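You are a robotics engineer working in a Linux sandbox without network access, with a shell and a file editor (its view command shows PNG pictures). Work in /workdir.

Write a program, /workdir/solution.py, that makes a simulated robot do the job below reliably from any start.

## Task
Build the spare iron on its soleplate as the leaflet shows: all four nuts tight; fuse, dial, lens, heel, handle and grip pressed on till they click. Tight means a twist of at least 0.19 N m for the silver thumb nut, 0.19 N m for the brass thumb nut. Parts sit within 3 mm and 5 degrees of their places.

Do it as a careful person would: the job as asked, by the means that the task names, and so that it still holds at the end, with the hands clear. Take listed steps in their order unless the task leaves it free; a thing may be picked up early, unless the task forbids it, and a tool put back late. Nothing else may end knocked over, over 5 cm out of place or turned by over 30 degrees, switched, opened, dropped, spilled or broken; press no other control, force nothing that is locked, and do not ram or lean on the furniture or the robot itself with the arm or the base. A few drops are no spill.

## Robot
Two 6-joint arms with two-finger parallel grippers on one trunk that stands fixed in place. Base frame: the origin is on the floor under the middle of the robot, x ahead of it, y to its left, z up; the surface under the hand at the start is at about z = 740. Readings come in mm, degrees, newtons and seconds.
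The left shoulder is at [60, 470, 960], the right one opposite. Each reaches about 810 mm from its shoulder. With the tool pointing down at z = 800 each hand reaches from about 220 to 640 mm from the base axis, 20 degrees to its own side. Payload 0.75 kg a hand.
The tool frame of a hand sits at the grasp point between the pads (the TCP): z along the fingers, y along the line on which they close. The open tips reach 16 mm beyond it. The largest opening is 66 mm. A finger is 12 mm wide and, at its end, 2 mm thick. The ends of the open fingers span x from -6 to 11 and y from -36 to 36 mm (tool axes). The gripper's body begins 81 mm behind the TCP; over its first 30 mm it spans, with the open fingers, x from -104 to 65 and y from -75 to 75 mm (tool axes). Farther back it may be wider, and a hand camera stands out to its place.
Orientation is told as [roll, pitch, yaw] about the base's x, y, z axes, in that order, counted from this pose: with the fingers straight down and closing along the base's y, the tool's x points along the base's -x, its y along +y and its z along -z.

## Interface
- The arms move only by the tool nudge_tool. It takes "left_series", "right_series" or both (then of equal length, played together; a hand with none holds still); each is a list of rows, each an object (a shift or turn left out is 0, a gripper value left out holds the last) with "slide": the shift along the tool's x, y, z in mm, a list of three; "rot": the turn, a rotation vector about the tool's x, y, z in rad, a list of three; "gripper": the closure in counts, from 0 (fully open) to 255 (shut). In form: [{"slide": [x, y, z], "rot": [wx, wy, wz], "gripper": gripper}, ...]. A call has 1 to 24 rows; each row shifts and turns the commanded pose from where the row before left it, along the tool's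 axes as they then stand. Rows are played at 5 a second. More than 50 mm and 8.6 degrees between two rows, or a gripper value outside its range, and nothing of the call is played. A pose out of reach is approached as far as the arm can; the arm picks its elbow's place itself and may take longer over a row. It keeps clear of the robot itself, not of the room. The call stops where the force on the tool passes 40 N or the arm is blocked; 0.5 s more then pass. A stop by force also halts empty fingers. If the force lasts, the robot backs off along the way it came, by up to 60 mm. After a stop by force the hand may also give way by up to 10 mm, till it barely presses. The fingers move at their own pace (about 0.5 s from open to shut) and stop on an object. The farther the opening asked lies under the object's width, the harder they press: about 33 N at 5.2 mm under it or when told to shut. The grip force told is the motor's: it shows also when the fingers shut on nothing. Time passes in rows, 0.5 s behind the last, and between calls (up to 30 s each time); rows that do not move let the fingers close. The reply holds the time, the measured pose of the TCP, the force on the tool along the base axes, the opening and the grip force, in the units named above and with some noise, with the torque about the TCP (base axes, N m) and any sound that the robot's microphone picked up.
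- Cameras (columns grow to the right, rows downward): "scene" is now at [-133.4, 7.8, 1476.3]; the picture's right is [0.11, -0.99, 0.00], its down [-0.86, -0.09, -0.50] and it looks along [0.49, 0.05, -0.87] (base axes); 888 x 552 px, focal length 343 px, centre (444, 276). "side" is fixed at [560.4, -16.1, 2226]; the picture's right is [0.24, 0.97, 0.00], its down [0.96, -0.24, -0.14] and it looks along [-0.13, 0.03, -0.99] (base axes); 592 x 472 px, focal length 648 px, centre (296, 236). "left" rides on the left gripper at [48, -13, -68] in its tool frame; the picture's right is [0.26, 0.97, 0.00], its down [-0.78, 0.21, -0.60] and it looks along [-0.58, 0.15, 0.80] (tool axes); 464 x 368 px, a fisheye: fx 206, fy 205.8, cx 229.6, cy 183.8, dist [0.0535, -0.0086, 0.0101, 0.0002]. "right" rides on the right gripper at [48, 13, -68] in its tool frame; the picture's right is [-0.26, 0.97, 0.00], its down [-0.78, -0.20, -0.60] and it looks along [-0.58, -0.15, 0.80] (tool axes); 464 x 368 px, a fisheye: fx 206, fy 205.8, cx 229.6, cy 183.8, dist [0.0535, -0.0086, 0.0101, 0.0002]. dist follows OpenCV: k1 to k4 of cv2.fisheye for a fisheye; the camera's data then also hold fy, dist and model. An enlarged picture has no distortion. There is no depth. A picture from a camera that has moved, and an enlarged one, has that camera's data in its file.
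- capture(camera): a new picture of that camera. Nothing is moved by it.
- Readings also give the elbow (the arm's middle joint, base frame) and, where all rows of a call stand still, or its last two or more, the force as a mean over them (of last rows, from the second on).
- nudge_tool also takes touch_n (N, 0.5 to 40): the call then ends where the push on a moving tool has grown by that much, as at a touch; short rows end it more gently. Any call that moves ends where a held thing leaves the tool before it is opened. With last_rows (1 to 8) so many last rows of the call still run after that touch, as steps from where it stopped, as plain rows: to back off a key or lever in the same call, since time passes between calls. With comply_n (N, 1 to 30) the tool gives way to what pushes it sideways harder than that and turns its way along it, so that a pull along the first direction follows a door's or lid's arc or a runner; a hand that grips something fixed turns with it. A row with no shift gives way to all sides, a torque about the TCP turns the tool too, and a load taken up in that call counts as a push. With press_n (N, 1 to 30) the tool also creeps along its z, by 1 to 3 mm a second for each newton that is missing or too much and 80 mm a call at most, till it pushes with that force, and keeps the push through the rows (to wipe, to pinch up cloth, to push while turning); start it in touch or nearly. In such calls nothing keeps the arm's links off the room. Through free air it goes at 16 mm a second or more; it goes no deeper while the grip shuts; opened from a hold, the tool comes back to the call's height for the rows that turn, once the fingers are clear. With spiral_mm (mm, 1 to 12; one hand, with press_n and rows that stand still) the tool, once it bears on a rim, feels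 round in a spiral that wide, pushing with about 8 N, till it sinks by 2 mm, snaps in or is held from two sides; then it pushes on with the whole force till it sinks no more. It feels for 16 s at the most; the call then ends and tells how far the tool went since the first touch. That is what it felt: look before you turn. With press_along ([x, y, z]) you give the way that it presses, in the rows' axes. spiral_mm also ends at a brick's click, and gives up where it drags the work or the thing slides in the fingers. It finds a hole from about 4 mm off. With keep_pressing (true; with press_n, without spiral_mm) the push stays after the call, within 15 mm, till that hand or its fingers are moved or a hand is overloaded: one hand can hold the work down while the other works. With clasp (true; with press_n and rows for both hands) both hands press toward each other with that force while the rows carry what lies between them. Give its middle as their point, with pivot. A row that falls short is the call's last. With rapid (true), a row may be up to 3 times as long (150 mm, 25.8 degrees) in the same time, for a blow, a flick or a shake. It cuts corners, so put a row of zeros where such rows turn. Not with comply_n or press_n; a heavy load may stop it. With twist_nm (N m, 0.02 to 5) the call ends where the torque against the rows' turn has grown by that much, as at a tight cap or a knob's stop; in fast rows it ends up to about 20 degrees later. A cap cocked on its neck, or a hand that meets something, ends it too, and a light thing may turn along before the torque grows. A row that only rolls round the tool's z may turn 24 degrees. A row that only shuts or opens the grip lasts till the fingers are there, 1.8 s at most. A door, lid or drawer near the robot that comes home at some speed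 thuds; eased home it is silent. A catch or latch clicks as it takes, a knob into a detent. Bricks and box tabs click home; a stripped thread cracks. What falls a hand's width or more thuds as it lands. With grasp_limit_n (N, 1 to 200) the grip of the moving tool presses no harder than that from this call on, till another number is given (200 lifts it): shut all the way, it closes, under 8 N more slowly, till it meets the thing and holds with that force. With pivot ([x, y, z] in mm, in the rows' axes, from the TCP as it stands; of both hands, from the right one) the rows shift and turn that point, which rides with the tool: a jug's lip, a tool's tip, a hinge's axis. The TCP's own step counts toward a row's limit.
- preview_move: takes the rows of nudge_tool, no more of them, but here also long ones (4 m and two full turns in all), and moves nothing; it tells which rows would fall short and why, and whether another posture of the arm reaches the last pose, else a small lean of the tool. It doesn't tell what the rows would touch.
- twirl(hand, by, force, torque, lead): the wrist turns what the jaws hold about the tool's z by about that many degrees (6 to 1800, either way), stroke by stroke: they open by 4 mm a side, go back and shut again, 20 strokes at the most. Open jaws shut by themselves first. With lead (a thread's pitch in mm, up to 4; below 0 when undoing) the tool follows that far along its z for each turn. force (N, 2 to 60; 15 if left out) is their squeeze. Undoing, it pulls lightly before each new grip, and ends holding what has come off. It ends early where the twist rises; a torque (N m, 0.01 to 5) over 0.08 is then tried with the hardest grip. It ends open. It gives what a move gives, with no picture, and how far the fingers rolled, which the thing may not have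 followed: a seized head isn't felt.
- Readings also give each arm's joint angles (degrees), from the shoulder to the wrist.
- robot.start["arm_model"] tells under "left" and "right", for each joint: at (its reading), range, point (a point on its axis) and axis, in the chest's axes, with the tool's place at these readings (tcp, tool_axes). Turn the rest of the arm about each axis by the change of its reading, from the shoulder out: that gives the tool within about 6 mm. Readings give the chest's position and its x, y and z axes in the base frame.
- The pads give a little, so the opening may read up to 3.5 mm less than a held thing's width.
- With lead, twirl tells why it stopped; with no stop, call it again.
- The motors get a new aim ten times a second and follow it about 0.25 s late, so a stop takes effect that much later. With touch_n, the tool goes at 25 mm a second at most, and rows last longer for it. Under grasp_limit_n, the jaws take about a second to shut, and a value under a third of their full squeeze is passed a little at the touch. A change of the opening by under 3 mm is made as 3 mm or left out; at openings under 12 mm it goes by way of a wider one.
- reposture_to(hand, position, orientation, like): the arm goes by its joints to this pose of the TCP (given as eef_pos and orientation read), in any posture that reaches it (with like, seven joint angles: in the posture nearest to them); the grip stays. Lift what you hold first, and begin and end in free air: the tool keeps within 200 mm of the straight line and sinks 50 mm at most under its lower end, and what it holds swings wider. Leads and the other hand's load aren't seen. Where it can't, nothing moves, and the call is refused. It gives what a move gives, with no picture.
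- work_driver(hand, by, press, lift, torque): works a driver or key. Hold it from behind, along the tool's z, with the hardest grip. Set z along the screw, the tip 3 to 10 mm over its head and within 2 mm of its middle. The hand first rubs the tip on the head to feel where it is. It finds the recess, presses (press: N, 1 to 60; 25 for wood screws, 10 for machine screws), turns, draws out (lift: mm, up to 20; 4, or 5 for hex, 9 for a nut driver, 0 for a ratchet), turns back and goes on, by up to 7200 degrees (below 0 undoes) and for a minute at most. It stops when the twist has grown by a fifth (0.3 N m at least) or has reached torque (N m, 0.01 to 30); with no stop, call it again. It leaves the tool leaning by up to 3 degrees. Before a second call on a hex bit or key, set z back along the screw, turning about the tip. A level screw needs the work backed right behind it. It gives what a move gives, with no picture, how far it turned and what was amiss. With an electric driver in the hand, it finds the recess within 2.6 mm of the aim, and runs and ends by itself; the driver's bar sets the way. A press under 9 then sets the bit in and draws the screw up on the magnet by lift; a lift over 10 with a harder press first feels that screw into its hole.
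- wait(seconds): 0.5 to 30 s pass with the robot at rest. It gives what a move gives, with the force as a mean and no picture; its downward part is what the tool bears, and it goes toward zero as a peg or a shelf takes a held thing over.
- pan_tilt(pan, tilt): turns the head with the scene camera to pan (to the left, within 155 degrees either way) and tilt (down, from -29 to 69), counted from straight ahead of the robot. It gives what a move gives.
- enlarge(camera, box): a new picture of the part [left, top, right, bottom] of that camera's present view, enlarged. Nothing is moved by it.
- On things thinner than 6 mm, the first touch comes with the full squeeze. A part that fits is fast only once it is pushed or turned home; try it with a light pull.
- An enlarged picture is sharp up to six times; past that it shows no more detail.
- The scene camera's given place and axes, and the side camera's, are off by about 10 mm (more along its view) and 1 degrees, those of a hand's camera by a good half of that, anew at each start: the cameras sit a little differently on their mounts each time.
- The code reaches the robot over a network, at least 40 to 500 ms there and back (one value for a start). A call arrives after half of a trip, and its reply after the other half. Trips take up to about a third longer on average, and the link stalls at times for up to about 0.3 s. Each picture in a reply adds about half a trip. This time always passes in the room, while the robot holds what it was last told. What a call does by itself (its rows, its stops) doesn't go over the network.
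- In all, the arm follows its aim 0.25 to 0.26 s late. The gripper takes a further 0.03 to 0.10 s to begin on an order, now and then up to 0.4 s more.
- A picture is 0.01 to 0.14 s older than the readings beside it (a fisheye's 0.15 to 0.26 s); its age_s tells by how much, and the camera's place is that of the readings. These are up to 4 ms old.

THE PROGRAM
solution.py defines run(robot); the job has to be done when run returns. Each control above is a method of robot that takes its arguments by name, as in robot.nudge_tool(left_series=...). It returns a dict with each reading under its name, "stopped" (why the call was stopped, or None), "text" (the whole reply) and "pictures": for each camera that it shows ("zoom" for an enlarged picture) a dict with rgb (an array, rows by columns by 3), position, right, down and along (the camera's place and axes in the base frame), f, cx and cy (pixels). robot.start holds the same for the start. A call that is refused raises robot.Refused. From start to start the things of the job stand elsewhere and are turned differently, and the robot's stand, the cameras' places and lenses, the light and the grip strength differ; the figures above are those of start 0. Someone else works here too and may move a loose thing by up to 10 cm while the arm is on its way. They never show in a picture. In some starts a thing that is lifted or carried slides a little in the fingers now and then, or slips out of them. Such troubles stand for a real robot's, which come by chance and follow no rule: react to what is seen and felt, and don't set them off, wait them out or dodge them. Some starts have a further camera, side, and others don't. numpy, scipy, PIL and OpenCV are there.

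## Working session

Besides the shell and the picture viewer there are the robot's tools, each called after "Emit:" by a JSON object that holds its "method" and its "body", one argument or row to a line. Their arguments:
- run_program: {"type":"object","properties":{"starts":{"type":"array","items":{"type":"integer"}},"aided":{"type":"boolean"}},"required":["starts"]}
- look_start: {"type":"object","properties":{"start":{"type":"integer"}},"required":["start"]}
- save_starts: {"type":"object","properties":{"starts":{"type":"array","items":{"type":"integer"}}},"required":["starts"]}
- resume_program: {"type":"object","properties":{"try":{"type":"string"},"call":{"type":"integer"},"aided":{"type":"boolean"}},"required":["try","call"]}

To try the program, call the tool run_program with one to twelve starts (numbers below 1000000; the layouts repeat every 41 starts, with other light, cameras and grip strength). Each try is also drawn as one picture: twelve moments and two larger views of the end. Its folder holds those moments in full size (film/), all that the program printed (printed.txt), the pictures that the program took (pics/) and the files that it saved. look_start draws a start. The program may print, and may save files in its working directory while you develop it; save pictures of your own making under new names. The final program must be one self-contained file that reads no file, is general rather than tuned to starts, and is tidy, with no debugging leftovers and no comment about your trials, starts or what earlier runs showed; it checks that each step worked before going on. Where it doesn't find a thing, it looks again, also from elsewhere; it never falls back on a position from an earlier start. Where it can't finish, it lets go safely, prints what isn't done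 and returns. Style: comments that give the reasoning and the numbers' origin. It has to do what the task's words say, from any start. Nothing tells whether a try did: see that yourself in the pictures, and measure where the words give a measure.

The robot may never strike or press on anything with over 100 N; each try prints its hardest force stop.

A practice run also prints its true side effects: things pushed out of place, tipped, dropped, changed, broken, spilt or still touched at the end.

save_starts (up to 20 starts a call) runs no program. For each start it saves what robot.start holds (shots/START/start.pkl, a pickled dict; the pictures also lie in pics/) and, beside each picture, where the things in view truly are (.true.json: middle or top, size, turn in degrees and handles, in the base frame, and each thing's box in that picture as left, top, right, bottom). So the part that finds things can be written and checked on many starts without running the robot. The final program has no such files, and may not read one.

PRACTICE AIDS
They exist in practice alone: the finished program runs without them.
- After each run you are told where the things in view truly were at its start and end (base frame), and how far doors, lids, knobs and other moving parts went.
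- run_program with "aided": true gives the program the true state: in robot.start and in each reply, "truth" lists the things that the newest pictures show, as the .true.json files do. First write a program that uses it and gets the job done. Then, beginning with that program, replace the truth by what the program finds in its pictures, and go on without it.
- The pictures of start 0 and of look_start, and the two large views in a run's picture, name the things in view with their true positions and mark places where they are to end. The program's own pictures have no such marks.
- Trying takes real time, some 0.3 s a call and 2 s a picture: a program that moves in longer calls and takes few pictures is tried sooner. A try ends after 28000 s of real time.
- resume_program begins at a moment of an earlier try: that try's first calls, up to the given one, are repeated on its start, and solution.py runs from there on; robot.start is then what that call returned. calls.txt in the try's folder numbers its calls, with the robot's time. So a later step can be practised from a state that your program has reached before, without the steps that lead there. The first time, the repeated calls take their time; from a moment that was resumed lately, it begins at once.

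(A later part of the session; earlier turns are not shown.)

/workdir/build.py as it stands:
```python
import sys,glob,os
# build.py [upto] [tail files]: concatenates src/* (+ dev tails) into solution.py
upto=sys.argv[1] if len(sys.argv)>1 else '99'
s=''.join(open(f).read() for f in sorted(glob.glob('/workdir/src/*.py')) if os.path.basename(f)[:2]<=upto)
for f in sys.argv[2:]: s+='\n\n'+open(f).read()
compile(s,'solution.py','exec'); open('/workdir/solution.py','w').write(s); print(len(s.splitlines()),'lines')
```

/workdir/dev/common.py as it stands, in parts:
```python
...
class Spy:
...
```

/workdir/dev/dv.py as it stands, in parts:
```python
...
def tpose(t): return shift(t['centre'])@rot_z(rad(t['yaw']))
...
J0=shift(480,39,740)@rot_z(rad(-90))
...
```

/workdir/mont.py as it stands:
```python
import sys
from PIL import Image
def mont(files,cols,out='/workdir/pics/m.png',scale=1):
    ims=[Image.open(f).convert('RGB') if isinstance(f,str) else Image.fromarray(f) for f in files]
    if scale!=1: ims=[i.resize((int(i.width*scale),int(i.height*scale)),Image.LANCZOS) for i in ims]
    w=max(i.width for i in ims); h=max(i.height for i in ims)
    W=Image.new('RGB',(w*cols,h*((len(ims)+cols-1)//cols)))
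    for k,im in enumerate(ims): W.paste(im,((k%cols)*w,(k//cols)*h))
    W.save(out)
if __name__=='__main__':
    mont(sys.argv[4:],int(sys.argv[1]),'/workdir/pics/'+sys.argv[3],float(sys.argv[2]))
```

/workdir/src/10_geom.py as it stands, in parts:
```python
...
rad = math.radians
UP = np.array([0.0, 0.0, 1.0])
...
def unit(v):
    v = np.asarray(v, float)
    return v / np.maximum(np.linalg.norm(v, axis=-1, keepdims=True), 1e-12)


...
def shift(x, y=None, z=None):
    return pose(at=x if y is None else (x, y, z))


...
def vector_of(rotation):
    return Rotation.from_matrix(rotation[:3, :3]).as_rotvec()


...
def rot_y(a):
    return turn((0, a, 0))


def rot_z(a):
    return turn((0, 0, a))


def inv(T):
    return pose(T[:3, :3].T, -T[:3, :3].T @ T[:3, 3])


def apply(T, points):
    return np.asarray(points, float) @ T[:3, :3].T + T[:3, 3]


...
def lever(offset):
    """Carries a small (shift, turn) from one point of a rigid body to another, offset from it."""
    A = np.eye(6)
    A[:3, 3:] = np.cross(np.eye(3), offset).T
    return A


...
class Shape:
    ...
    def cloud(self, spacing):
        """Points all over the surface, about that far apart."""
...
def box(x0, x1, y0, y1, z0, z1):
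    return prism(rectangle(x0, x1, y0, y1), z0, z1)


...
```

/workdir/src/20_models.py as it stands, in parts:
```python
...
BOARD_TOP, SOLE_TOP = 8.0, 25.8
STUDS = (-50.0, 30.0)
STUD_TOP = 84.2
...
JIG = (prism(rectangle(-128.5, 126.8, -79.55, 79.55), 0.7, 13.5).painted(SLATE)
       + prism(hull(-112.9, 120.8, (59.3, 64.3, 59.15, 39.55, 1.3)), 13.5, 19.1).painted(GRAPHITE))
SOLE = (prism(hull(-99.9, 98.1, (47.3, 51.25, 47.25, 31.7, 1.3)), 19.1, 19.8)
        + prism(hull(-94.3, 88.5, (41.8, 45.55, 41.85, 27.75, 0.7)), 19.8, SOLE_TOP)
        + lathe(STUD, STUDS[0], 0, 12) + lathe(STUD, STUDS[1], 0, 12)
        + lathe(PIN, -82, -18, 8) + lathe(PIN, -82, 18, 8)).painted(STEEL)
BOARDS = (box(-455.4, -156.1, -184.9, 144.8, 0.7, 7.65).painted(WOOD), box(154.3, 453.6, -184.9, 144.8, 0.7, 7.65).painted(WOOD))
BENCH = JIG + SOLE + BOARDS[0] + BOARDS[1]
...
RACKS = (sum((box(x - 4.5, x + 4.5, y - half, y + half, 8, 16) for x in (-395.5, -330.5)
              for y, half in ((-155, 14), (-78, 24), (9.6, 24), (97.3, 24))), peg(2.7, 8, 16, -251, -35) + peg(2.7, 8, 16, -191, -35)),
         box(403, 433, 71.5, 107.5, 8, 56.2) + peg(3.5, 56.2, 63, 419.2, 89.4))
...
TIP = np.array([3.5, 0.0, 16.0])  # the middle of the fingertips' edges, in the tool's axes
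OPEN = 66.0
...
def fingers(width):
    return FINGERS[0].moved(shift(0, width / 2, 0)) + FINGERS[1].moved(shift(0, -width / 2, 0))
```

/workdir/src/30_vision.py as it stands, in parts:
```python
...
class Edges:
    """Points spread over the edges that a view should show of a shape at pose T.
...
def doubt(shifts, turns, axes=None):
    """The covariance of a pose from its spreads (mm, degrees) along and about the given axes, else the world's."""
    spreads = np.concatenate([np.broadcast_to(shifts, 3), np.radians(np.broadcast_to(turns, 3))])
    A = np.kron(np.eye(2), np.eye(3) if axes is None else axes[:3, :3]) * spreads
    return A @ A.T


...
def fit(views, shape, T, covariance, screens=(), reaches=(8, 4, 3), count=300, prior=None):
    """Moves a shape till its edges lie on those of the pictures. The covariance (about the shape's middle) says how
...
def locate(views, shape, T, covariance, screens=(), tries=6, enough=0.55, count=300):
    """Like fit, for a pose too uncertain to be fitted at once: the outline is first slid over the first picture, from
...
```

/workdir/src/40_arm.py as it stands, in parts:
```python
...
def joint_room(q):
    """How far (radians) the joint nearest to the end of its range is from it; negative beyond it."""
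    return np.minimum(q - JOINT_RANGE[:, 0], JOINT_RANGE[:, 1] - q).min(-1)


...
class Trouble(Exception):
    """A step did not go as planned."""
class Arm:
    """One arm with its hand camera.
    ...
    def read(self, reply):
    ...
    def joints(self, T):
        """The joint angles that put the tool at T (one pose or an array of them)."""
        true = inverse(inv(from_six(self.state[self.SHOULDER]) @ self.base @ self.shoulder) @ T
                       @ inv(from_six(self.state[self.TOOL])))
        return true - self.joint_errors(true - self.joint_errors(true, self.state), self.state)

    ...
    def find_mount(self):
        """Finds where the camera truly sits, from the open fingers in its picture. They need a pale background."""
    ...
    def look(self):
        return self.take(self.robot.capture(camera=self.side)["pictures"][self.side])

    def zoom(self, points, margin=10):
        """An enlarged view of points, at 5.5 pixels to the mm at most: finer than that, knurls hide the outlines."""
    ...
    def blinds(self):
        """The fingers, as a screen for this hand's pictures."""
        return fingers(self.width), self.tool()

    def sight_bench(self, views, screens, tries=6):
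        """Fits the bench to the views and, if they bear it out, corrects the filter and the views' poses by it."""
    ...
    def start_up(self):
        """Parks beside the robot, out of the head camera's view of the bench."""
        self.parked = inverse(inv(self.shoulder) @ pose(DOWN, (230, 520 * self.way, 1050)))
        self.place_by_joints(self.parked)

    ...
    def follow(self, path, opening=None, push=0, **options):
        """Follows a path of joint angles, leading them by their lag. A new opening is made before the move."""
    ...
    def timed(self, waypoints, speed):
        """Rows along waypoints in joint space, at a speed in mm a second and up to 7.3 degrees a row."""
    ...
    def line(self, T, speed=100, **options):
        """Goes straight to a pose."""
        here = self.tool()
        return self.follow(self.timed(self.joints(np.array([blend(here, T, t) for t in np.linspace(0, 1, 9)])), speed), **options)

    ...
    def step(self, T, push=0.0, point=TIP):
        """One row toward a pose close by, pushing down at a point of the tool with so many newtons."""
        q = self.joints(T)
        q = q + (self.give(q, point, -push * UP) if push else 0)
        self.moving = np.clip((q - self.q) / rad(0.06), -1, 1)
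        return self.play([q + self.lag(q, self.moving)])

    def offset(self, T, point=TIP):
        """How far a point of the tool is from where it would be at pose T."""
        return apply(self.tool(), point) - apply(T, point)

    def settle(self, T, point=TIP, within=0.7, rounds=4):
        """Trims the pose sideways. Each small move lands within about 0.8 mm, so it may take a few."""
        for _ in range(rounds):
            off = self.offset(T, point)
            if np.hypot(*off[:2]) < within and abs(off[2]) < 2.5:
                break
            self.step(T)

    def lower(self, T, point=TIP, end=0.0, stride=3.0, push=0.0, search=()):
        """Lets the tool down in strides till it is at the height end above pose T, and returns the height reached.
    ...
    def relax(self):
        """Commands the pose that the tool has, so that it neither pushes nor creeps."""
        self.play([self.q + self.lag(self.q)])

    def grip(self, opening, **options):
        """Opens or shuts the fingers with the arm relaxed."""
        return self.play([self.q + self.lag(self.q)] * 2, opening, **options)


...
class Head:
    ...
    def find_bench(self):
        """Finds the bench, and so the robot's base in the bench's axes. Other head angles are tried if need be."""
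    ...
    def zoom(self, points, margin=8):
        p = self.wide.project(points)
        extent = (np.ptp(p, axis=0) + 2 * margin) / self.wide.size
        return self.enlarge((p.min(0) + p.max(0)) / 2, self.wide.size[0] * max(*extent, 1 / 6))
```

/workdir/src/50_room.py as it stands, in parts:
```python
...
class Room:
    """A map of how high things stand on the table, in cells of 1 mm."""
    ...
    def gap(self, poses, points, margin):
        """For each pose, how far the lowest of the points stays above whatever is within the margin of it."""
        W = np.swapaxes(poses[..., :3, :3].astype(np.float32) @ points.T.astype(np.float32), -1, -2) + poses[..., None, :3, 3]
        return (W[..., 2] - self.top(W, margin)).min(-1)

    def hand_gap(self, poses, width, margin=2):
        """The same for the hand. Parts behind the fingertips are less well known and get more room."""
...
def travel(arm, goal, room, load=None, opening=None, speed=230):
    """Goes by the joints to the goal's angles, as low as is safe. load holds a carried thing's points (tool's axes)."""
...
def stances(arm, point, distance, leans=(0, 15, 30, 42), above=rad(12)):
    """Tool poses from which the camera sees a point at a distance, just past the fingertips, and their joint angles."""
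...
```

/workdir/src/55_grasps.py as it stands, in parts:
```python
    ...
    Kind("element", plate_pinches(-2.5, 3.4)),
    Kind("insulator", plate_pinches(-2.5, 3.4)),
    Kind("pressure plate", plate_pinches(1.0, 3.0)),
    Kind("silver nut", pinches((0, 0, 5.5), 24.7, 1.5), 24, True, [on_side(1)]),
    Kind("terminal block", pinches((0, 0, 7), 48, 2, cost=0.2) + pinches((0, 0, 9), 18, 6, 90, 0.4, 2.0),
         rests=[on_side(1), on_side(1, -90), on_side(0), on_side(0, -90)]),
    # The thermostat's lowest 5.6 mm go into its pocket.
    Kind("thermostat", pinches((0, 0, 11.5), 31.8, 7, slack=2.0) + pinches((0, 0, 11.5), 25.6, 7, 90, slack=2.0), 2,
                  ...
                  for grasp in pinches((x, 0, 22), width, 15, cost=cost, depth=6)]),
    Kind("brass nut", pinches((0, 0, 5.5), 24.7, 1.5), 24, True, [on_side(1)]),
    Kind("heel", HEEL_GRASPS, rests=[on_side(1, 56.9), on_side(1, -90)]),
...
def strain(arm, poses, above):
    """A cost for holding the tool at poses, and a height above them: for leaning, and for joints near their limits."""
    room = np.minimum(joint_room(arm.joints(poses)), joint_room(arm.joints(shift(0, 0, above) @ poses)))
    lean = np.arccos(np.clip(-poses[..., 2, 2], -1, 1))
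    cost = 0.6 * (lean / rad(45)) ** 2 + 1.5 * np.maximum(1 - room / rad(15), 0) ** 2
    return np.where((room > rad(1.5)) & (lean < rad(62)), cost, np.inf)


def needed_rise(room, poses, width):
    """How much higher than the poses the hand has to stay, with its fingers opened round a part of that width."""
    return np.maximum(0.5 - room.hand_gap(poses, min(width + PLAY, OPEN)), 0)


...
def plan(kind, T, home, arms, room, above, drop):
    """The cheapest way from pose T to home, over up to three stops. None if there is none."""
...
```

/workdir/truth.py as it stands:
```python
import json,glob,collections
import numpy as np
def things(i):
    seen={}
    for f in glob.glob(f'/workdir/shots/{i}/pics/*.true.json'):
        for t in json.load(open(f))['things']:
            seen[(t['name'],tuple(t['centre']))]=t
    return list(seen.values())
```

```bash
cd /workdir; cat > src/70_task.py <<'E'


# ---------------------------------------------------------------------------------------------------------------------
# The job
# ---------------------------------------------------------------------------------------------------------------------

class Step:
    """A step of the leaflet. The part's origin goes to (x, 0, z), and meets its guide (the studs, unless a part is
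    named) on the way down at the height entry. Then it rests, or is screwed down, or clicks."""

    def __init__(self, name, x, z, entry, finish="rest", guide=None):
        self.name, self.home, self.entry, self.finish, self.guide = name, shift(x, 0, z), entry - z, finish, guide
        self.part = None


def leaflet():
    return [Step("element", 0, SOLE_TOP, STUD_TOP),
            Step("insulator", 0, 29.8, STUD_TOP),
            Step("pressure plate", 0, 33.8, STUD_TOP),
            *(Step("silver nut", x, 41.8, STUD_TOP, "screw") for x in STUDS),
            Step("terminal block", -82, SOLE_TOP, 35.2),
            Step("thermostat", -10, 41.8, 47.4, guide="pressure plate"),
            *(Step("spacer", x, 52.8, STUD_TOP) for x in STUDS),
            Step("fuse", -82, 39.8, 45.5, "click", "terminal block"),
            Step("skirt", 0, 19.8, SOLE_TOP),
            Step("hood", 0, 44.8, 59.2),
            *(Step("brass nut", x, 73.8, STUD_TOP, "screw") for x in STUDS),
            Step("heel", -85.1, 73.8, 82.8, "click", "hood"),
            Step("lens", 62.3, 73.8, 80.3, "click", "hood"),
            Step("dial", -10, 74.8, 82.8, "click", "thermostat"),
            Step("handle", 0, 73.8, 84.8, "click"),
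            Step("grip", 0, 124.0, 129.2, "click", "handle")]


# Where to feel for a hole that was missed: on two rings, within the 1.3 mm that the narrowest chamfer catches.
SEARCH = [r * np.array([math.cos(a), math.sin(a)]) for r, n in ((1.4, 5), (2.8, 9)) for a in np.arange(n) * 2 * math.pi / n]


class Job:
    def __init__(self, robot):
        self.robot, self.steps = robot, leaflet()
        self.arms = [Arm(robot, side) for side in ("left", "right")]
        self.scene = self.active = self.held = None
        self.in_hand = None  # the held part's pose in the tool's axes

    # Getting ready ------------------------------------------------------------------------------------------------

    def prepare(self):
        for arm in self.arms:
            arm.start_up()
        self.scene = Scene(Head(self.robot))
        for arm in self.arms:
            arm.base, arm.bench = self.scene.head.base, self.scene.bench
            self.calibrate(arm)

    def use(self, arm):
        """One arm works at a time; the other waits out of the way."""
        if self.active not in (None, arm):
            self.go(self.active.parked)
        self.active = arm

    def go(self, goal, opening=None):
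        """Takes the working arm, with what it holds, to a pose or to joint angles."""
        arm = self.active
        load = None if self.held is None else apply(self.in_hand, self.held.shape.cloud(5.0))
        travel(arm, goal if goal.ndim == 1 else arm.joints(goal), self.scene.room(self.held), load, opening)

    def view_from(self, point, distance, direction, clear=15):
        """Brings the camera to look at a point from a distance, as nearly along a direction as it can."""
        arm = self.active
        poses, q = stances(arm, np.asarray(point, float), distance)
        merit = unit(point - (poses @ arm.mount)[:, :3, 3]) @ unit(direction) - 0.02 * abs(q - arm.q).max(1)
        merit -= 0.1 * (joint_room(q) < rad(8))
        room = self.scene.room()
        for k in np.argsort(-merit):
            if room.hand_gap(poses[k], OPEN, 8) > clear:
                self.go(q[k], OPEN)
                return True
        return False

    def outward(self, point, swing=0, dip=45):
        """The direction to a point from the working arm's shoulder, swung aside and dipping by so many degrees."""
        way = point - apply(self.active.base, self.active.shoulder[:3, 3])
        return (rot_z(math.atan2(way[1], way[0]) + rad(swing)) @ rot_y(rad(dip)))[:3, 0]

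    def calibrate(self, arm):
        """Finds the camera's mount, then looks at the jig from several sides to learn where the hand truly is."""
        self.use(arm)
        if not arm.find_mount():
            raise Trouble(f"the {arm.side} camera does not show its fingers")
        point, good = np.array([-25.0 * arm.way, 0, 40]), 0
        for distance, swing, dip in ((280, 0, 45), (200, 50, 40), (200, -50, 40), (170, 20, 70), (200, 0, 35), (170, -30, 65)):
            if good < 4 and self.view_from(point, distance, self.outward(point, swing, dip), 15 if good else 45):
                good += arm.sight_bench([arm.look()], self.scene.screens())
        if good < 2:
            raise Trouble(f"the {arm.side} camera does not find the jig")

    # Looking ------------------------------------------------------------------------------------------------------

    def views_of(self, points, margin=10):
        """An enlarged and a wide view from where the hand stands, with the arm's calibration brought up to date."""
        arm = self.active
        arm.relax()
        views = [arm.zoom(points, margin), arm.look()]
        if self.held is not None:
            self.held.T = arm.tool() @ self.in_hand
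        arm.sight_bench(views, self.scene.screens(), tries=2)
        return views

    def examine(self, part):
        """Fits a loose part to what the hand's camera shows. False if it is not where it was thought to be."""
        views = self.views_of(part.points(), 20)
        found = locate(views, part.shape, part.T, part.doubt, [self.active.blinds(), *self.scene.screens(part)], 4, 0.5)
        note("examine", part, found, views)
        if found.support < 0.33:
            return False
        part.T = found.T
        return True

    def check_hold(self, views, slid=2.0):
        """Finds how the held part sits between the fingers. It can slide and swing only along their faces."""
        arm, part = self.active, self.held
        tool = arm.tool(views[0].q)
        part.T = tool @ self.in_hand
        arm_to_middle = lever(apply(part.T, part.shape.middle) - apply(tool, TIP))
        covariance = arm_to_middle @ doubt((slid, 0.6, slid), (2.5, 3 * slid, 2.5), tool) @ arm_to_middle.T
        found = locate(views, part.shape, part.T, covariance, [arm.blinds()], 4, 0.45)
        note("hold", part, found, views)
        if found.support > 0.28:
            part.T, self.in_hand = found.T, inv(tool) @ found.T
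        return found.support > 0.28

    def find_home(self, step, views):
        """Where the step's part belongs, by what the views show of the thing that guides it."""
        guides = [other for other in self.steps if other.name == step.guide]
        shape, T, nominal = (guides[0].part.shape, guides[0].part.T, guides[0].home) if guides else (SOLE, np.eye(4), np.eye(4))
        screens = [self.active.blinds(), *self.scene.screens(guides[0].part if guides else None)]
        found = fit(views, shape, T, doubt((0.8, 0.8, 0.4), (0.15, 0.15, 0.7 if guides else 0.3)), screens + [(SOLE, np.eye(4))] * len(guides), (6, 4, 3))
        note("guide", step, found, views, shape)
        return (found.T if found.support > 0.3 else T) @ inv(nominal) @ step.home

    # Taking and leaving -------------------------------------------------------------------------------------------

    def pick(self, part, route):
        """Takes a part by the route's grasp. False if a closer look calls for a new plan."""
        self.use(self.arms[route.arm])
        arm, grasp, planned = self.active, route.grasp, part.T
        self.go(shift(0, 0, HOVER) @ part.T @ route.twin @ grasp.T, OPEN)
        if not self.examine(part):
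            raise Missing(f"the {part.name} is not where it was")
        if np.linalg.norm(part.points() - apply(planned, part.shape.points), axis=1).max() > 8:
            return False
        T, room = part.T @ route.twin @ grasp.T, self.scene.room(part)
        T = shift(0, 0, min(needed_rise(room, T, grasp.width), grasp.slack)) @ T
        openings = np.minimum(grasp.width + np.array([22, 14, PLAY]), OPEN)
        opening = next((width for width in openings if room.hand_gap(T, width) > 0), openings[-1])
        above = max(apply(part.T, part.shape.points)[:, 2].max() - apply(T, TIP)[2], 0).clip(max=25) + 8
        arm.line(shift(0, 0, above) @ T, 80, opening=opening)
        arm.settle(shift(0, 0, above - 3) @ T, within=1.2)
        short = arm.lower(T, stride=4)
        note("grasp", part, short, arm.offset(T))
        if short > grasp.slack + 2:
            arm.rise(HOVER)
            raise Missing(f"something is in the way of the fingers at the {part.name}")
        arm.grip(0)
        note("width", part, arm.width, grasp.width)
        if not -5 < arm.width - grasp.width < 3:
            arm.grip(opening)
            arm.rise(HOVER)
            raise Missing(f"the fingers did not shut on the {part.name}")
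        self.held, self.in_hand = part, inv(arm.tool()) @ part.T
        self.in_hand = shift(0, -apply(self.in_hand @ route.twin @ grasp.T, TIP)[1], 0) @ self.in_hand
        self.grasp = grasp
        if arm.rise(30) or not self.holding():
            raise Missing(f"the {part.name} slipped out of the fingers")
        return True

    def holding(self):
        return self.active.width > self.grasp.width - 5

    def tool_for(self, T, above, drop):
        """The best tool pose that puts the held part at T, or at one of its twins."""
        arm = self.active
        poses = T @ self.held.kind.twins @ inv(self.in_hand)
        rises = needed_rise(self.scene.room(self.held), poses, self.grasp.width)
        costs = strain(arm, poses, above) + 0.3 * rises + 0.15 * abs(arm.joints(poses) - arm.q).max(1)
        best = np.where(rises <= drop + 2, costs, np.inf).argmin()
        if rises[best] > drop + 2 or not np.isfinite(costs[best]):
            raise Trouble(f"the {self.held.name} has shifted in the fingers")
        return self.held.kind.twins[best], rises[best]

    def release(self):
        """Opens the fingers no wider than there is room for, and lifts the hand clear."""
        arm, room = self.active, self.scene.room(self.held)
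        self.held.T = arm.tool() @ self.in_hand
        openings = np.minimum(self.grasp.width + np.array([18, 12, PLAY]), OPEN)
        arm.grip(next((width for width in openings if room.hand_gap(arm.tool(), width) > -1), openings[-1]))
        self.held = None
        arm.rise(HOVER)

    def set_down(self, T):
        arm, part = self.active, self.held
        twin, _ = self.tool_for(T, HOVER, 3)
        self.go(shift(0, 0, 20) @ T @ twin @ inv(self.in_hand))
        self.check_hold(self.views_of(apply(arm.tool() @ self.in_hand, part.shape.points)))
        twin, rise = self.tool_for(T, 20, 3)
        goal = T @ twin @ inv(self.in_hand)
        arm.line(shift(0, 0, 10) @ goal, 60)
        arm.lower(goal, end=max(rise - 1, -0.5))
        self.release()
        part.T, part.doubt = T @ twin, doubt((2, 2, 0.4), (1, 1, 5))

    # Putting on ---------------------------------------------------------------------------------------------------

    def put_on(self, step):
        """Brings the held part over its place, and lowers it onto its guides. Returns how far it is above home."""
        arm, part = self.active, self.held
        drop = 0 if step.finish == "click" else 4
        twin, _ = self.tool_for(step.home, step.entry + 12, drop)
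        clear = -self.scene.room(part).gap(step.home, part.shape.cloud(5.0), 4)
        self.go(shift(0, 0, max(clear, step.entry) + 14) @ step.home @ twin @ inv(self.in_hand))
        for attempt in range(3):
            if clear > step.entry + 15:
                self.check_hold(self.views_of(apply(arm.tool() @ self.in_hand, part.shape.points)))
                arm.line(shift(0, 0, step.entry + 10) @ step.home @ twin @ inv(self.in_hand), 60)
                clear = 0
            held_at = apply(arm.tool() @ self.in_hand, part.shape.points)
            views = self.views_of(np.vstack([held_at, held_at - 14 * UP]))
            if not self.holding():
                raise Missing(f"the {part.name} slipped out of the fingers")
            self.check_hold(views)
            home = self.find_home(step, views)
            twin, rise = self.tool_for(home, step.entry + 5, drop)
            goal, point = home @ twin @ inv(self.in_hand), apply(self.in_hand, (0, 0, 0))
            arm.line(shift(0, 0, step.entry + 7) @ goal, 60)
            arm.settle(shift(0, 0, step.entry + 4) @ goal, point)
            entered = max(step.entry - 4, rise + 1)
            height = arm.lower(goal, point, entered - 0.8, 2.5, 7, SEARCH)
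            note("entry", part, height, step.entry, arm.offset(goal, point))
            if height < entered + 1:
                height = arm.lower(goal, point, rise - 0.5, 6 if step.entry > 20 else 3, 7, SEARCH[:5] * (step.finish == "rest"))
                note("seat", part, height, rise, arm.offset(goal, point))
                return goal, point, height
            arm.line(shift(0, 0, step.entry + 12) @ goal, 60)
        raise Trouble(f"the {part.name} does not go on")
E
cat > dev/stub.py <<'E'
class Missing(Trouble): pass
class Part:
    def __init__(self, kind, T):
        self.kind, self.name, self.shape, self.T, self.doubt = kind, kind.name, kind.shape, T, doubt((2.5,2.5,.6),(1.5,1.5,4))
    def points(self): return apply(self.T, self.shape.points)
START0={'element':(-360.7,-78,16,0),'insulator':(-360.9,9.6,16,0),'grip':(-345.3,-155,16,0),'heel':(419.2,89.4,56.2,0),'hood':(267.7,-56,8,0),'skirt':(268.2,79.8,8,0)}
class Scene:
    def __init__(self, head):
        self.head=head; head.find_bench(); self.bench=BENCH
        self.ground=Room([(s,np.eye(4)) for s in (JIG,SOLE,*BOARDS,*RACKS,box(-215,225,168,330,0,270),box(-700,700,313,480,0,150))])
        self.parts=[Part(KINDS[n],T) for n,T in pickle.load(open('/workdir/dev/start0_parts.pkl','rb'))]
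    def room(self,without=None): return Room([(p.shape,p.T) for p in self.parts if p is not without],self.ground)
    def screens(self,without=None): return [(p.shape,p.T) for p in self.parts if p is not without]+[(r,np.eye(4)) for r in RACKS]
E
cat > dev/note.py <<'E'
NOTE={'n':0,'job':None,'f':open('notes.txt','w') if 'start' in os.getcwd() else None}
def overlay(view,items,screens):
    k=200/np.percentile(view.rgb.max(2),97); img=np.clip(view.rgb*max(k,1),0,255).astype(np.uint8)
    for sh,T in items:
        E=Edges(view,sh,T,screens,500)
        for q in np.round(E.p).astype(int): img[q[1],q[0]]=(255,0,255)
    return img
def note(tag,who,*a):
    job=NOTE['job']; arm=job.active
    head='#%d t%.0f %s %s %s'%(job.robot.n,arm.reply['clock'] if arm else 0,arm.side[0] if arm else '-',tag,getattr(who,'name',who))
    if a and isinstance(a[0],Fit):
        f,views=a[0],a[1]; shape=a[2] if len(a)>2 else who.shape; NOTE['n']+=1
        txt='[%d] sup %.2f n%d step %s %s'%(NOTE['n'],f.support,f.count,f.step[:3].round(1),np.degrees(f.step[3:]).round(1))
        img=overlay(views[0],[(shape,f.T)],[arm.blinds()] if arm else [])
        cv2.putText(img,'%d %s'%(NOTE['n'],tag),(4,14),0,.5,(255,0,0),1)
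        os.makedirs('fits',exist_ok=True); cv2.imwrite('fits/%03d.jpg'%NOTE['n'],img[...,::-1],[1,92])
    else: txt=' '.join(('%.1f'%x if isinstance(x,(float,np.floating)) else str(np.round(x,1)) if isinstance(x,np.ndarray) else str(x)) for x in a)
    NOTE['f'].write(head+' '+txt+'\n'); NOTE['f'].flush()
E
cd dev; export OMP_NUM_THREADS=1 OPENBLAS_NUM_THREADS=1; cat > c4.py <<'E'
from dv import *
from truth import things
P=pickle.load(open('parts.pkl','rb'))
N={'teal skirt':'skirt','cream hood':'hood','handle':'handle','grip':'grip','heel':'heel','brown heating element':'element','white insulating plate':'insulator','black pressure plate':'pressure plate','white spacer':'spacer','silver thumb nut':'silver nut','brass thumb nut':'brass nut','blue thermostat':'thermostat','white terminal block':'terminal block','heat dial':'dial','orange lamp lens':'lens','red fuse':'fuse'}
out=[]
for k,(par,obs) in P.items():
    if N[k] in('spacer','silver nut','brass nut'): continue
    T=obs[0][1].copy(); T[:3,3]=np.mean([o[1][:3,3] for o in obs],0); out.append((N[k],T)); print(N[k],T[:3,3],np.degrees(vector_of(T)))
for t in things(0):
    if N[t['name']] in('spacer','silver nut','brass nut','fuse'):
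        T=inv(J0)@tpose(t); T[2,3]=t['foot_top_z'][0]-740
        if 'fuse' in t['name']: print(t); T=T@rot_z(rad(90 if t['size'][0]>t['size'][1] else 0))
        out.append((N[t['name']],T)); print(N[t['name']],T[:3,3],t['tilt'])
pickle.dump(out,open('start0_parts.pkl','wb'))
E
UPTO=55 python3 c4.py
```

```text
skirt [269.35  79.74   8.14] [-0.01  0.16  0.08]
hood [267.72 -56.25   8.27] [-0.2   0.   -0.04]
handle [ 150.52 -183.04    4.67] [   8.8     3.09 -175.66]
grip [-345.34 -154.82   16.13] [ 2.9   0.05 -0.14]
heel [419.15  89.39  56.1 ] [ 0.08  0.24 -0.02]
element [-360.93  -77.66   15.84] [1.32 0.15 0.64]
insulator [-360.91    9.97   16.31] [-0.14 -0.17 -0.28]
pressure plate [-428.84  136.47   11.85] [ -5.5   -7.47 -46.97]
thermostat [-314.71  169.94    0.46] [   0.51    1.57 -166.45]
terminal block [-195.77  118.19    8.1 ] [ 0.02  0.17 -6.34]
dial [419.14 -10.23   8.14] [-0.38  0.6  -0.  ]
lens [442.19 -85.89   7.82] [  0.6    0.1  -43.27]
spacer [-259. -138.    8.] 0
spacer [-204.  -48.    8.] 0
silver nut [-481.  -54.    0.] 0
silver nut [-170.   -2.    8.] 0
{'name': 'red fuse', 'centre': [687.0, 290.0, 747.0], 'size': [14.0, 24.0, 14.0], 'yaw': 23.0, 'tilt': 0, 'foot_top_z': [740.0, 754.0], 'box': [257, 246, 266, 253]}
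fuse [-251.  207.    0.] 0
brass nut [ 387. -163.    8.] 0
brass nut [ 294. -172.    8.] 0
```

```bash
cd /workdir; cat >> src/70_task.py <<'E'

    # Screwing -----------------------------------------------------------------------------------------------------

    def strokes(self, nut, hold, room):
        """The tool's poses round a nut in clockwise steps of 5 degrees, and how many steps it can go on from each."""
        poses = nut @ np.array([rot_z(-rad(angle)) for angle in range(0, 360, 5)]) @ hold
        q = self.active.joints(poses)
        good = joint_room(q) > rad(4)
        good[good] = room.hand_gap(poses[good], 24.7 + PLAY) > -1.5
        good &= np.roll(good, -1) & (abs(np.roll(q, -1, 0) - q).max(1) < rad(13))
        return poses, np.array([np.argmin(np.append(np.roll(good, -k)[:36], False)) for k in range(72)])

    def swing(self, poses, **options):
        arm = self.active
        return arm.follow(arm.timed(arm.joints(np.array(poses)), 150), **options)
E
cat > dev/ckpt.py <<'E'
import io
def _named():
    d={'SOLE':SOLE,'JIG':JIG,'BENCH':BENCH}
    for n,k in KINDS.items():
        d['K'+n]=k; d['S'+n]=k.shape
        for i,g in enumerate(k.grasps): d['G%s%d'%(n,i)]=g
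    return d
def ckpt(job,tag):
    names={id(v):k for k,v in _named().items()}; names[id(job.robot)]='robot'
    class P(pickle.Pickler):
        def persistent_id(s,o):
            if id(o) in names: return names[id(o)]
            if isinstance(o,type) and o.__name__ in globals() and globals()[o.__name__] is o and o.__module__==Job.__module__: return 'C'+o.__name__
            if isinstance(o,Room): return ('room',o.heights.astype(np.float16).tobytes())
            if isinstance(o,np.ndarray) and o.ndim==3 and o.size>300000: return ('img',)
            return None
    import zlib
    for a in job.arms: a.reply={k:v for k,v in a.reply.items() if k not in('pictures','truth')}
    b=io.BytesIO(); P(b,2).dump((job,job.robot.n,NOTE['n'])); open('ck_%d.pkl'%job.robot.n,'wb').write(zlib.compress(b.getvalue(),1))
    note('CKPT',tag)
def restore(robot,path):
    import zlib
    names=_named(); names['robot']=robot
    class U(pickle.Unpickler):
        def persistent_load(s,k):
            if isinstance(k,tuple):
                if k[0]=='img': return None
                r=Room([]); r.heights=np.frombuffer(k[1],np.float16).astype(np.float32).reshape(Room.SIZE); return r
            return names[k] if k in names else globals()[k[1:]]
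    job,robot.n,NOTE['n']=U(io.BytesIO(zlib.decompress(open(path,'rb').read()))).load(); NOTE['job']=job
    return job
E
cat > dev/e9.py <<'E'
def run(robot):
    robot=Spy(robot); job=NOTE['job']=Job(robot)
    job.prepare(); ckpt(job,'ready')
    for step in job.steps[:4]:
        part=min((p for p in job.scene.parts if p.name==step.name and not any(s.part is p for s in job.steps)),key=lambda p:abs(p.T[0,3]))
        for k in range(5):
            route=plan(part.kind,part.T,step.home,job.arms,job.scene.room(part),step.entry+12,0 if step.finish=='click' else 4)
            note('route',part,route.cost,route.arm,part.kind.grasps.index(route.grasp),None if route.target is None else route.target[:3,3])
            if not job.pick(part,route): continue
            if route.target is not None: job.set_down(route.target); continue
            goal,point,h=job.put_on(step); break
        if step.finish=='screw': ckpt(job,'nut on'); break
        job.release(); step.part=part; part.T=step.home; part.doubt=doubt((1.5,1.5,1.5),(1.5,1.5,2)); job.examine(part); ckpt(job,step.name)
    arm=job.active
    for k in range(3):
        nut=shift(*step.home[:2,3],(arm.tool()@job.in_hand)[2,3]); hold=inv(nut)@arm.tool()
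        poses,n=job.strokes(nut,hold,job.scene.room(part)); note('arc',part,n[0],n.max(),nut[2,3])
        if n[0]>0: job.swing(poses[:n[0]+1],push=4)
        note('turned',part,(arm.tool()@job.in_hand)[:3,3],arm.torque*10,arm.width)
        arm.grip(35); job.held=None; part.T=nut; job.examine(part); note('nut z',part,part.T[:3,3])
        best=n.argmax(); back=(n[0]-best)%72
        job.swing([poses[(n[0]-j)%72] for j in range(back+1)]); arm.settle(poses[best]); arm.grip(0); job.held=part; job.in_hand=inv(arm.tool())@part.T
    ckpt(job,'strokes')
E
python3 build.py 99 dev/common.py dev/note.py dev/stub.py dev/ckpt.py dev/e9.py; cd dev; export OMP_NUM_THREADS=1 OPENBLAS_NUM_THREADS=1; cat > c5.py <<'E'
from dv import *
exec(open('stub.py').read())
class R: start=pickle.load(open('/workdir/shots/0/start.pkl','rb'))
class H:
    def find_bench(s): pass
sc=Scene(H()); arms=[Arm(R,s) for s in('left','right')]
for a in arms: a.base=inv(J0)
steps=leaflet()
for st in steps:
    part=[p for p in sc.parts if p.name==st.name and not any(s.part is p for s in steps)][0]
    t=time.time(); r=plan(part.kind,part.T,st.home,arms,sc.room(part),st.entry+12,0 if st.finish=='click' else 4)
    print(st.name,'%.2fs'%(time.time()-t),r and ('%.1f'%r.cost,r.arm,part.kind.grasps.index(r.grasp),'lean %.0f'%np.degrees(np.arccos(-r.grasp.T[2,2])),None if r.target is None else r.target[:3,3]))
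    st.part=part; part.T=st.home
E
python3 c5.py
```

```text
1737 lines
element 0.20s ('0.7', np.int64(0), 17, 'lean 20', None)
insulator 0.06s ('0.3', np.int64(0), 17, 'lean 20', None)
pressure plate 0.13s ('3.4', np.int64(0), 8, 'lean 20', array([ -73.68, -160.48,    0.  ]))
silver nut 0.05s ('0.1', np.int64(0), 10, 'lean 10', None)
silver nut 0.05s ('0.3', np.int64(0), 8, 'lean 20', None)
terminal block 0.51s ('3.8', np.int64(0), 43, 'lean 20', array([  -0.2, -160. ,    0. ]))
thermostat 0.04s ('0.3', np.int64(0), 34, 'lean 20', None)
spacer 0.05s ('0.1', np.int64(0), 10, 'lean 10', None)
spacer 0.05s ('0.3', np.int64(0), 8, 'lean 20', None)
fuse 0.03s None
skirt 0.06s ('1.2', np.int64(1), 31, 'lean 34', None)
hood 0.04s ('1.7', np.int64(1), 56, 'lean 34', None)
brass nut 0.05s ('1.2', np.int64(1), 2, 'lean 41', None)
brass nut 0.05s ('0.3', np.int64(1), 8, 'lean 20', None)
heel 0.26s ('4.0', np.int64(1), 18, 'lean 24', array([   1.69, -162.93,    9.21]))
lens 0.05s ('0.2', np.int64(1), 8, 'lean 20', None)
dial 0.09s ('0.7', np.int64(1), 280, 'lean 34', None)
handle 0.03s ('1.3', np.int64(1), 4, 'lean 34', None)
grip 0.04s ('0.1', np.int64(0), 15, 'lean 10', None)
```

Emit:
{"method": "run_program", "body": {
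  "starts": [0],
  "aided": true
}}

```text
start 0: the program crashed; ended at 246 s after 220 calls; force stops 0; side effects: none; picture: runs/015_start0/film.png
truly, at the start (base frame, mm): brown heating element middle [402.0, 399.0, 758.0], turned -90.0 degrees; white insulating plate middle [490.0, 399.0, 758.0], turned -90.0 degrees; black pressure plate middle [616.0, 468.0, 758.0], turned -137.0 degrees; white spacer middle [342.0, 298.0, 756.0], turned -132.0 degrees; white spacer middle [432.0, 243.0, 756.0], turned 146.0 degrees; blue thermostat middle [650.0, 353.0, 760.0], turned 104.0 degrees; white terminal block middle [598.0, 235.0, 758.0], turned -96.0 degrees; teal skirt middle [560.0, -228.0, 760.0], turned -90.0 degrees; cream hood middle [424.0, -225.0, 767.0], turned -90.0 degrees; silver thumb nut middle [426.0, 520.0, 745.0], turned -102.0 degrees; silver thumb nut middle [478.0, 209.0, 753.0], turned 37.0 degrees; red fuse middle [687.0, 290.0, 747.0], turned 23.0 degrees; brass thumb nut middle [317.0, -348.0, 753.0], turned 31.0 degrees; brass thumb nut middle [308.0, -255.0, 753.0], turned -27.0 degrees; heat dial middle [470.0, -380.0, 754.0], turned -90.0 degrees; orange lamp lens middle [394.0, -403.0, 754.0], turned -134.0 degrees
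truly, at the end (base frame, mm): brown heating element middle [481.0, 37.0, 768.0], turned -90.0 degrees; white insulating plate middle [480.0, 37.0, 772.0], turned -90.0 degrees; black pressure plate middle [481.0, 37.0, 781.0], turned -90.0 degrees; white spacer middle [342.0, 298.0, 756.0], turned -132.0 degrees; white spacer middle [432.0, 243.0, 756.0], turned 146.0 degrees; blue thermostat middle [650.0, 353.0, 760.0], turned 104.0 degrees; white terminal block middle [598.0, 235.0, 758.0], turned -96.0 degrees; teal skirt middle [560.0, -228.0, 760.0], turned -90.0 degrees; cream hood middle [424.0, -225.0, 767.0], turned -90.0 degrees; silver thumb nut middle [426.0, 520.0, 745.0], turned -102.0 degrees; silver thumb nut middle [77.0, 154.0, 51.0], turned 78.0 degrees; red fuse middle [687.0, 290.0, 747.0], turned 23.0 degrees; brass thumb nut middle [317.0, -348.0, 753.0], turned 31.0 degrees; brass thumb nut middle [308.0, -255.0, 753.0], turned -27.0 degrees; heat dial middle [470.0, -380.0, 754.0], turned -90.0 degrees; orange lamp lens middle [394.0, -403.0, 754.0], turned -134.0 degrees
Traceback (most recent call last):
  File "solution.py", line 1725, in run
    goal,point,h=job.put_on(step); break
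                 ~~~~~~~~~~^^^^^^
  File "solution.py", line 1589, in put_on
    raise Missing(f"the {part.name} slipped out of the fingers")
<run_path>.Missing: the silver nut slipped out of the fingers
```

```bash
cd /workdir; cat runs/015_start0/notes.txt
```

```text
#25 t45 r CKPT ready 
#25 t45 r route element 0.8 0 17 None
#30 t54 l examine element [1] sup 0.60 n590 step [0.4 0.2 0.8] [-0.6 -0.4 -0.6]
#37 t60 l grasp element 0.5 [-0.3  1.1  0.5]
#38 t62 l width element 55.0 55.8
#43 t67 l hold element [2] sup 0.80 n596 step [-1.6 -0.3  0.7] [-0.3  0.  -0.2]
#43 t67 l guide element [3] sup 0.56 n59 step [-0. -0. -0.] [-0.  0. -0.]
#50 t73 l entry element 50.0 58.4 [-1.2 -0.7 50. ]
#59 t80 l seat element 4.0 3.7 [-0.3  0.6  4. ]
#64 t83 l examine element [4] sup 0.61 n582 step [0.  0.1 0.4] [-0.3 -0.5  0.3]
#64 t83 l CKPT element 
#64 t83 l route insulator 0.3 0 17 None
#68 t87 l examine insulator [5] sup 0.88 n590 step [0.4 0.7 0.1] [-0.3  0.   0.3]
#75 t93 l grasp insulator -0.1 [-0.6 -1.  -0.1]
#76 t95 l width insulator 55.0 55.8
#81 t100 l hold insulator [6] sup 0.80 n595 step [-1.4  0.   0.5] [-0.8  0.1  0.2]
#81 t100 l guide insulator [7] sup 0.69 n47 step [-0.1 -0.6 -0. ] [-0.  0.  0.]
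#88 t106 l entry insulator 47.7 54.4 [-0.4  0.7 47.7]
#106 t120 l seat insulator 3.1 0.0 [0.4 0.9 3.1]
#111 t123 l examine insulator [8] sup 0.78 n590 step [1.  0.2 0.4] [ 0.  -0.9  0. ]
#111 t123 l CKPT insulator 
#111 t123 l route pressure plate 3.5 0 8 [ -73.7 -160.5    0. ]
#117 t138 l examine pressure plate [9] sup 0.73 n599 step [ 0.8 -0.1 -0.3] [-0.1  0.2  0.2]
#126 t146 l grasp pressure plate -0.3 [ 0.1  0.4 -0.3]
#127 t147 l width pressure plate 55.4 55.8
#134 t162 l hold pressure plate [10] sup 0.76 n600 step [-0.1 -0.  -0.3] [-0.1 -0.9 -0.2]
#141 t168 l route pressure plate 0.3 0 17 None
#146 t176 l examine pressure plate [11] sup 0.72 n600 step [ 2.3  0.6 -0.1] [ 0.1 -0.2 -0.2]
#152 t182 l grasp pressure plate -0.0 [-0.1 -0.1 -0. ]
#153 t183 l width pressure plate 55.8 55.8
#160 t197 l hold pressure plate [12] sup 0.71 n599 step [ 0.2 -0.4 -1.2] [ 0.3  1.8 -0.5]
#160 t197 l guide pressure plate [13] sup 0.81 n71 step [0.2 0.7 0. ] [ 0. -0.  0.]
#166 t202 l entry pressure plate 45.7 50.4 [-1.5 -1.7 45.7]
#173 t207 l seat pressure plate 0.3 0.0 [-0.5  0.5  0.3]
#178 t211 l examine pressure plate [14] sup 0.62 n600 step [0.4 1.  0.3] [ 0.2 -0.3 -0.1]
#178 t211 l CKPT pressure plate 
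#178 t211 l route silver nut 0.1 0 10 None
#182 t214 l examine silver nut [15] sup 0.66 n404 step [ 0.2  0.3 -0.7] [ 0.3  0.2 -0.2]
#188 t220 l grasp silver nut -0.1 [-0.2  0.4 -0.1]
#189 t221 l width silver nut 23.8 24.7
#194 t226 l hold silver nut [16] sup 0.63 n392 step [-0.7 -0.1 -9. ] [ 0.9 -0.   0.1]
#194 t226 l guide silver nut [17] sup 0.81 n362 step [ 0.2  0.1 -0.1] [-0. -0. -0.]
#216 t244 l entry silver nut 80.2 42.4 [ 1.  -1.  80.2]
```

```bash
cd /workdir; cat > dev/fits.py <<'E'
import sys; sys.path.insert(0,'/workdir')
from mont import mont
import numpy as np, cv2, os
from PIL import Image
# fits.py out run n n n ... (run may change: token containing 'start')
out=sys.argv[1]; ims=[]; size=int(os.environ.get('SZ',464))
for a in sys.argv[2:]:
    if 'start' in a: run=a; continue
    f='/workdir/runs/%s/'%run+('fits/%03d.jpg'%int(a) if a.isdigit() else a)
    im=Image.open(f).convert('RGB'); im=im.resize((int(im.width*size/im.height),size)); ims.append(np.array(im))
mont(ims,int(os.environ.get('COLS',4)),'/workdir/pics/%s.png'%out)
E
cat > dev/sp.py <<'E'
import sys,re
run,a,b=sys.argv[1],int(sys.argv[2]),int(sys.argv[3]); side=sys.argv[4] if len(sys.argv)>4 else 'left'; other='right' if side=='left' else 'left'
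on=False
for l in open('/workdir/runs/%s/spy.txt'%run):
    if l[0]=='#': n=int(l[1:].split()[0]); on=a<=n<=b; l=l.strip()[:60]; 
    if on and l[0]=='#': print(l,end=' ' if not('capture' in l or 'enlarge' in l) else '\n')
    elif on: print(' '.join(x.replace(side+'_','').replace('finger_force','ff') for x in l.strip().split(' | ') if not x.startswith(other) and 'allow a turn' not in x and 'joint angles' not in x))
E
python3 dev/sp.py 015_start0 188 220; python3 dev/fits.py p6 015_start0 15 16 17 12; ls runs/015_start0/film
```

```text
#188 nudge_tool {'left_series': 1} clock: 220.3 force: [3.4, -1.9, 4.0] torque: [0.08, 0.26, 0.03] width: 46.4 ff: 0.0
#189 nudge_tool {'left_series': 2} clock: 221.3 force: [1.2, -0.7, 0.2] torque: [0.08, 0.0, -0.03] width: 23.8 ff: 32.6
#190 nudge_tool {'left_series': 4} clock: 222.6 force: [-1.6, 1.2, -5.3] torque: [-0.09, -0.23, -0.02] width: 23.8 ff: 33.3
#191 nudge_tool {'left_series': 9} clock: 225.1 force: [-11.3, 10.0, 0.2] torque: [0.17, 0.23, -0.07] width: 23.8 ff: 32.2
#192 nudge_tool {'left_series': 1} clock: 225.8 force: [-5.5, 4.8, -1.6] torque: [-0.17, -0.14, 0.06] width: 23.8 ff: 33.0
#193 enlarge {'camera': 'left', 'box': [151, 53, 324, 227]}
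#194 capture {'camera': 'left'}
#195 nudge_tool {'left_series': 4} clock: 227.9 force: [-7.8, 5.1, -1.8] torque: [-0.07, -0.24, 0.0] width: 0.0 ff: 26.3 heard: thud stopped in row 3 (left hand): the held thing left the tool; the commanded pose is now the measured one
#196 nudge_tool {'left_series': 1} clock: 228.7 force: [12.9, -10.5, -0.5] torque: [0.2, 0.17, -0.06] width: 0.0 ff: 25.9 heard: thud
#197 nudge_tool {'left_series': 1} clock: 229.6 force: [-10.4, 9.7, 0.1] torque: [-0.16, -0.16, 0.0] width: 0.0 ff: 25.6
#198 nudge_tool {'left_series': 1} clock: 230.3 force: [-11.5, 10.2, 0.0] torque: [-0.18, -0.18, 0.0] width: 0.0 ff: 26.2
#199 nudge_tool {'left_series': 1} clock: 231.1 force: [-11.7, 9.3, -0.6] torque: [-0.17, -0.16, 0.02] width: 0.0 ff: 25.3
#200 nudge_tool {'left_series': 1} clock: 232.0 force: [-5.8, 6.9, -1.4] torque: [-0.14, -0.05, 0.02] width: 0.0 ff: 26.0
#201 nudge_tool {'left_series': 1} clock: 232.8 force: [-6.3, 5.6, -2.2] torque: [-0.15, -0.14, 0.02] width: 0.0 ff: 25.8
#202 nudge_tool {'left_series': 1} clock: 233.5 force: [-11.7, 9.5, -0.7] torque: [-0.15, -0.17, 0.01] width: 0.0 ff: 25.9
#203 nudge_tool {'left_series': 1} clock: 234.3 force: [-11.0, 9.5, -2.7] torque: [-0.21, -0.15, 0.03] width: 0.0 ff: 26.3
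#204 nudge_tool {'left_series': 1} clock: 235.1 force: [1.6, -2.2, 1.8] torque: [0.01, 0.07, 0.04] width: 0.0 ff: 25.9
#205 nudge_tool {'left_series': 1} clock: 235.8 force: [6.3, -7.1, 0.9] torque: [0.2, 0.16, -0.04] width: 0.0 ff: 25.6
#206 nudge_tool {'left_series': 1} clock: 236.6 force: [6.8, -5.6, 2.3] torque: [0.12, 0.2, -0.02] width: 0.0 ff: 26.0
#207 nudge_tool {'left_series': 1} clock: 237.3 force: [5.4, -3.2, 2.0] torque: [0.15, 0.21, -0.04] width: 0.0 ff: 25.7
#208 nudge_tool {'left_series': 1} clock: 238.1 force: [-12.5, 10.9, -1.1] torque: [-0.19, -0.13, 0.0] width: 0.0 ff: 25.9
#209 nudge_tool {'left_series': 1} clock: 238.8 force: [-8.8, 7.1, -0.5] torque: [0.0, 0.01, 0.05] width: 0.0 ff: 25.5
#210 nudge_tool {'left_series': 1} clock: 239.6 force: [-7.9, 5.6, -3.0] torque: [-0.12, -0.19, 0.02] width: 0.0 ff: 25.8
#211 nudge_tool {'left_series': 1} clock: 240.3 force: [6.1, -5.2, 1.7] torque: [-0.12, -0.16, 0.03] width: 0.0 ff: 26.1
#212 nudge_tool {'left_series': 1} clock: 241.1 force: [13.3, -11.4, 0.3] torque: [0.2, 0.12, 0.02] width: 0.0 ff: 25.9
#213 nudge_tool {'left_series': 1} clock: 241.8 force: [4.1, -3.4, 0.4] torque: [-0.16, -0.09, -0.01] width: 0.0 ff: 25.7
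#214 nudge_tool {'left_series': 1} clock: 242.6 force: [-11.1, 8.9, -1.5] torque: [-0.09, -0.18, -0.03] width: 0.0 ff: 25.8
#215 nudge_tool {'left_series': 1} clock: 243.3 force: [-3.3, 2.9, -0.2] torque: [0.14, 0.22, -0.01] width: 0.0 ff: 25.9
#216 nudge_tool {'left_series': 1} clock: 244.1 force: [-11.6, 10.5, -2.2] torque: [-0.22, -0.21, 0.01] width: 0.0 ff: 25.2
#217 nudge_tool {'left_series': 4} clock: 245.4 force: [2.8, -1.8, 3.8] torque: [0.23, 0.17, -0.01] width: 0.0 ff: 25.5
#218 nudge_tool {'left_series': 1} clock: 246.2 force: [0.6, -0.6, -5.1] torque: [-0.04, -0.13, 0.03] width: 0.0 ff: 26.5
#219 enlarge {'camera': 'left', 'box': [156, 59, 315, 218]}
#220 capture {'camera': 'left'}
00_0s.png
01_12s.png
02_31s.png
03_53s.png
04_71s.png
05_87s.png
06_105s.png
07_129s.png
08_154s.png
09_183s.png
10_217s.png
11_246s.png
```

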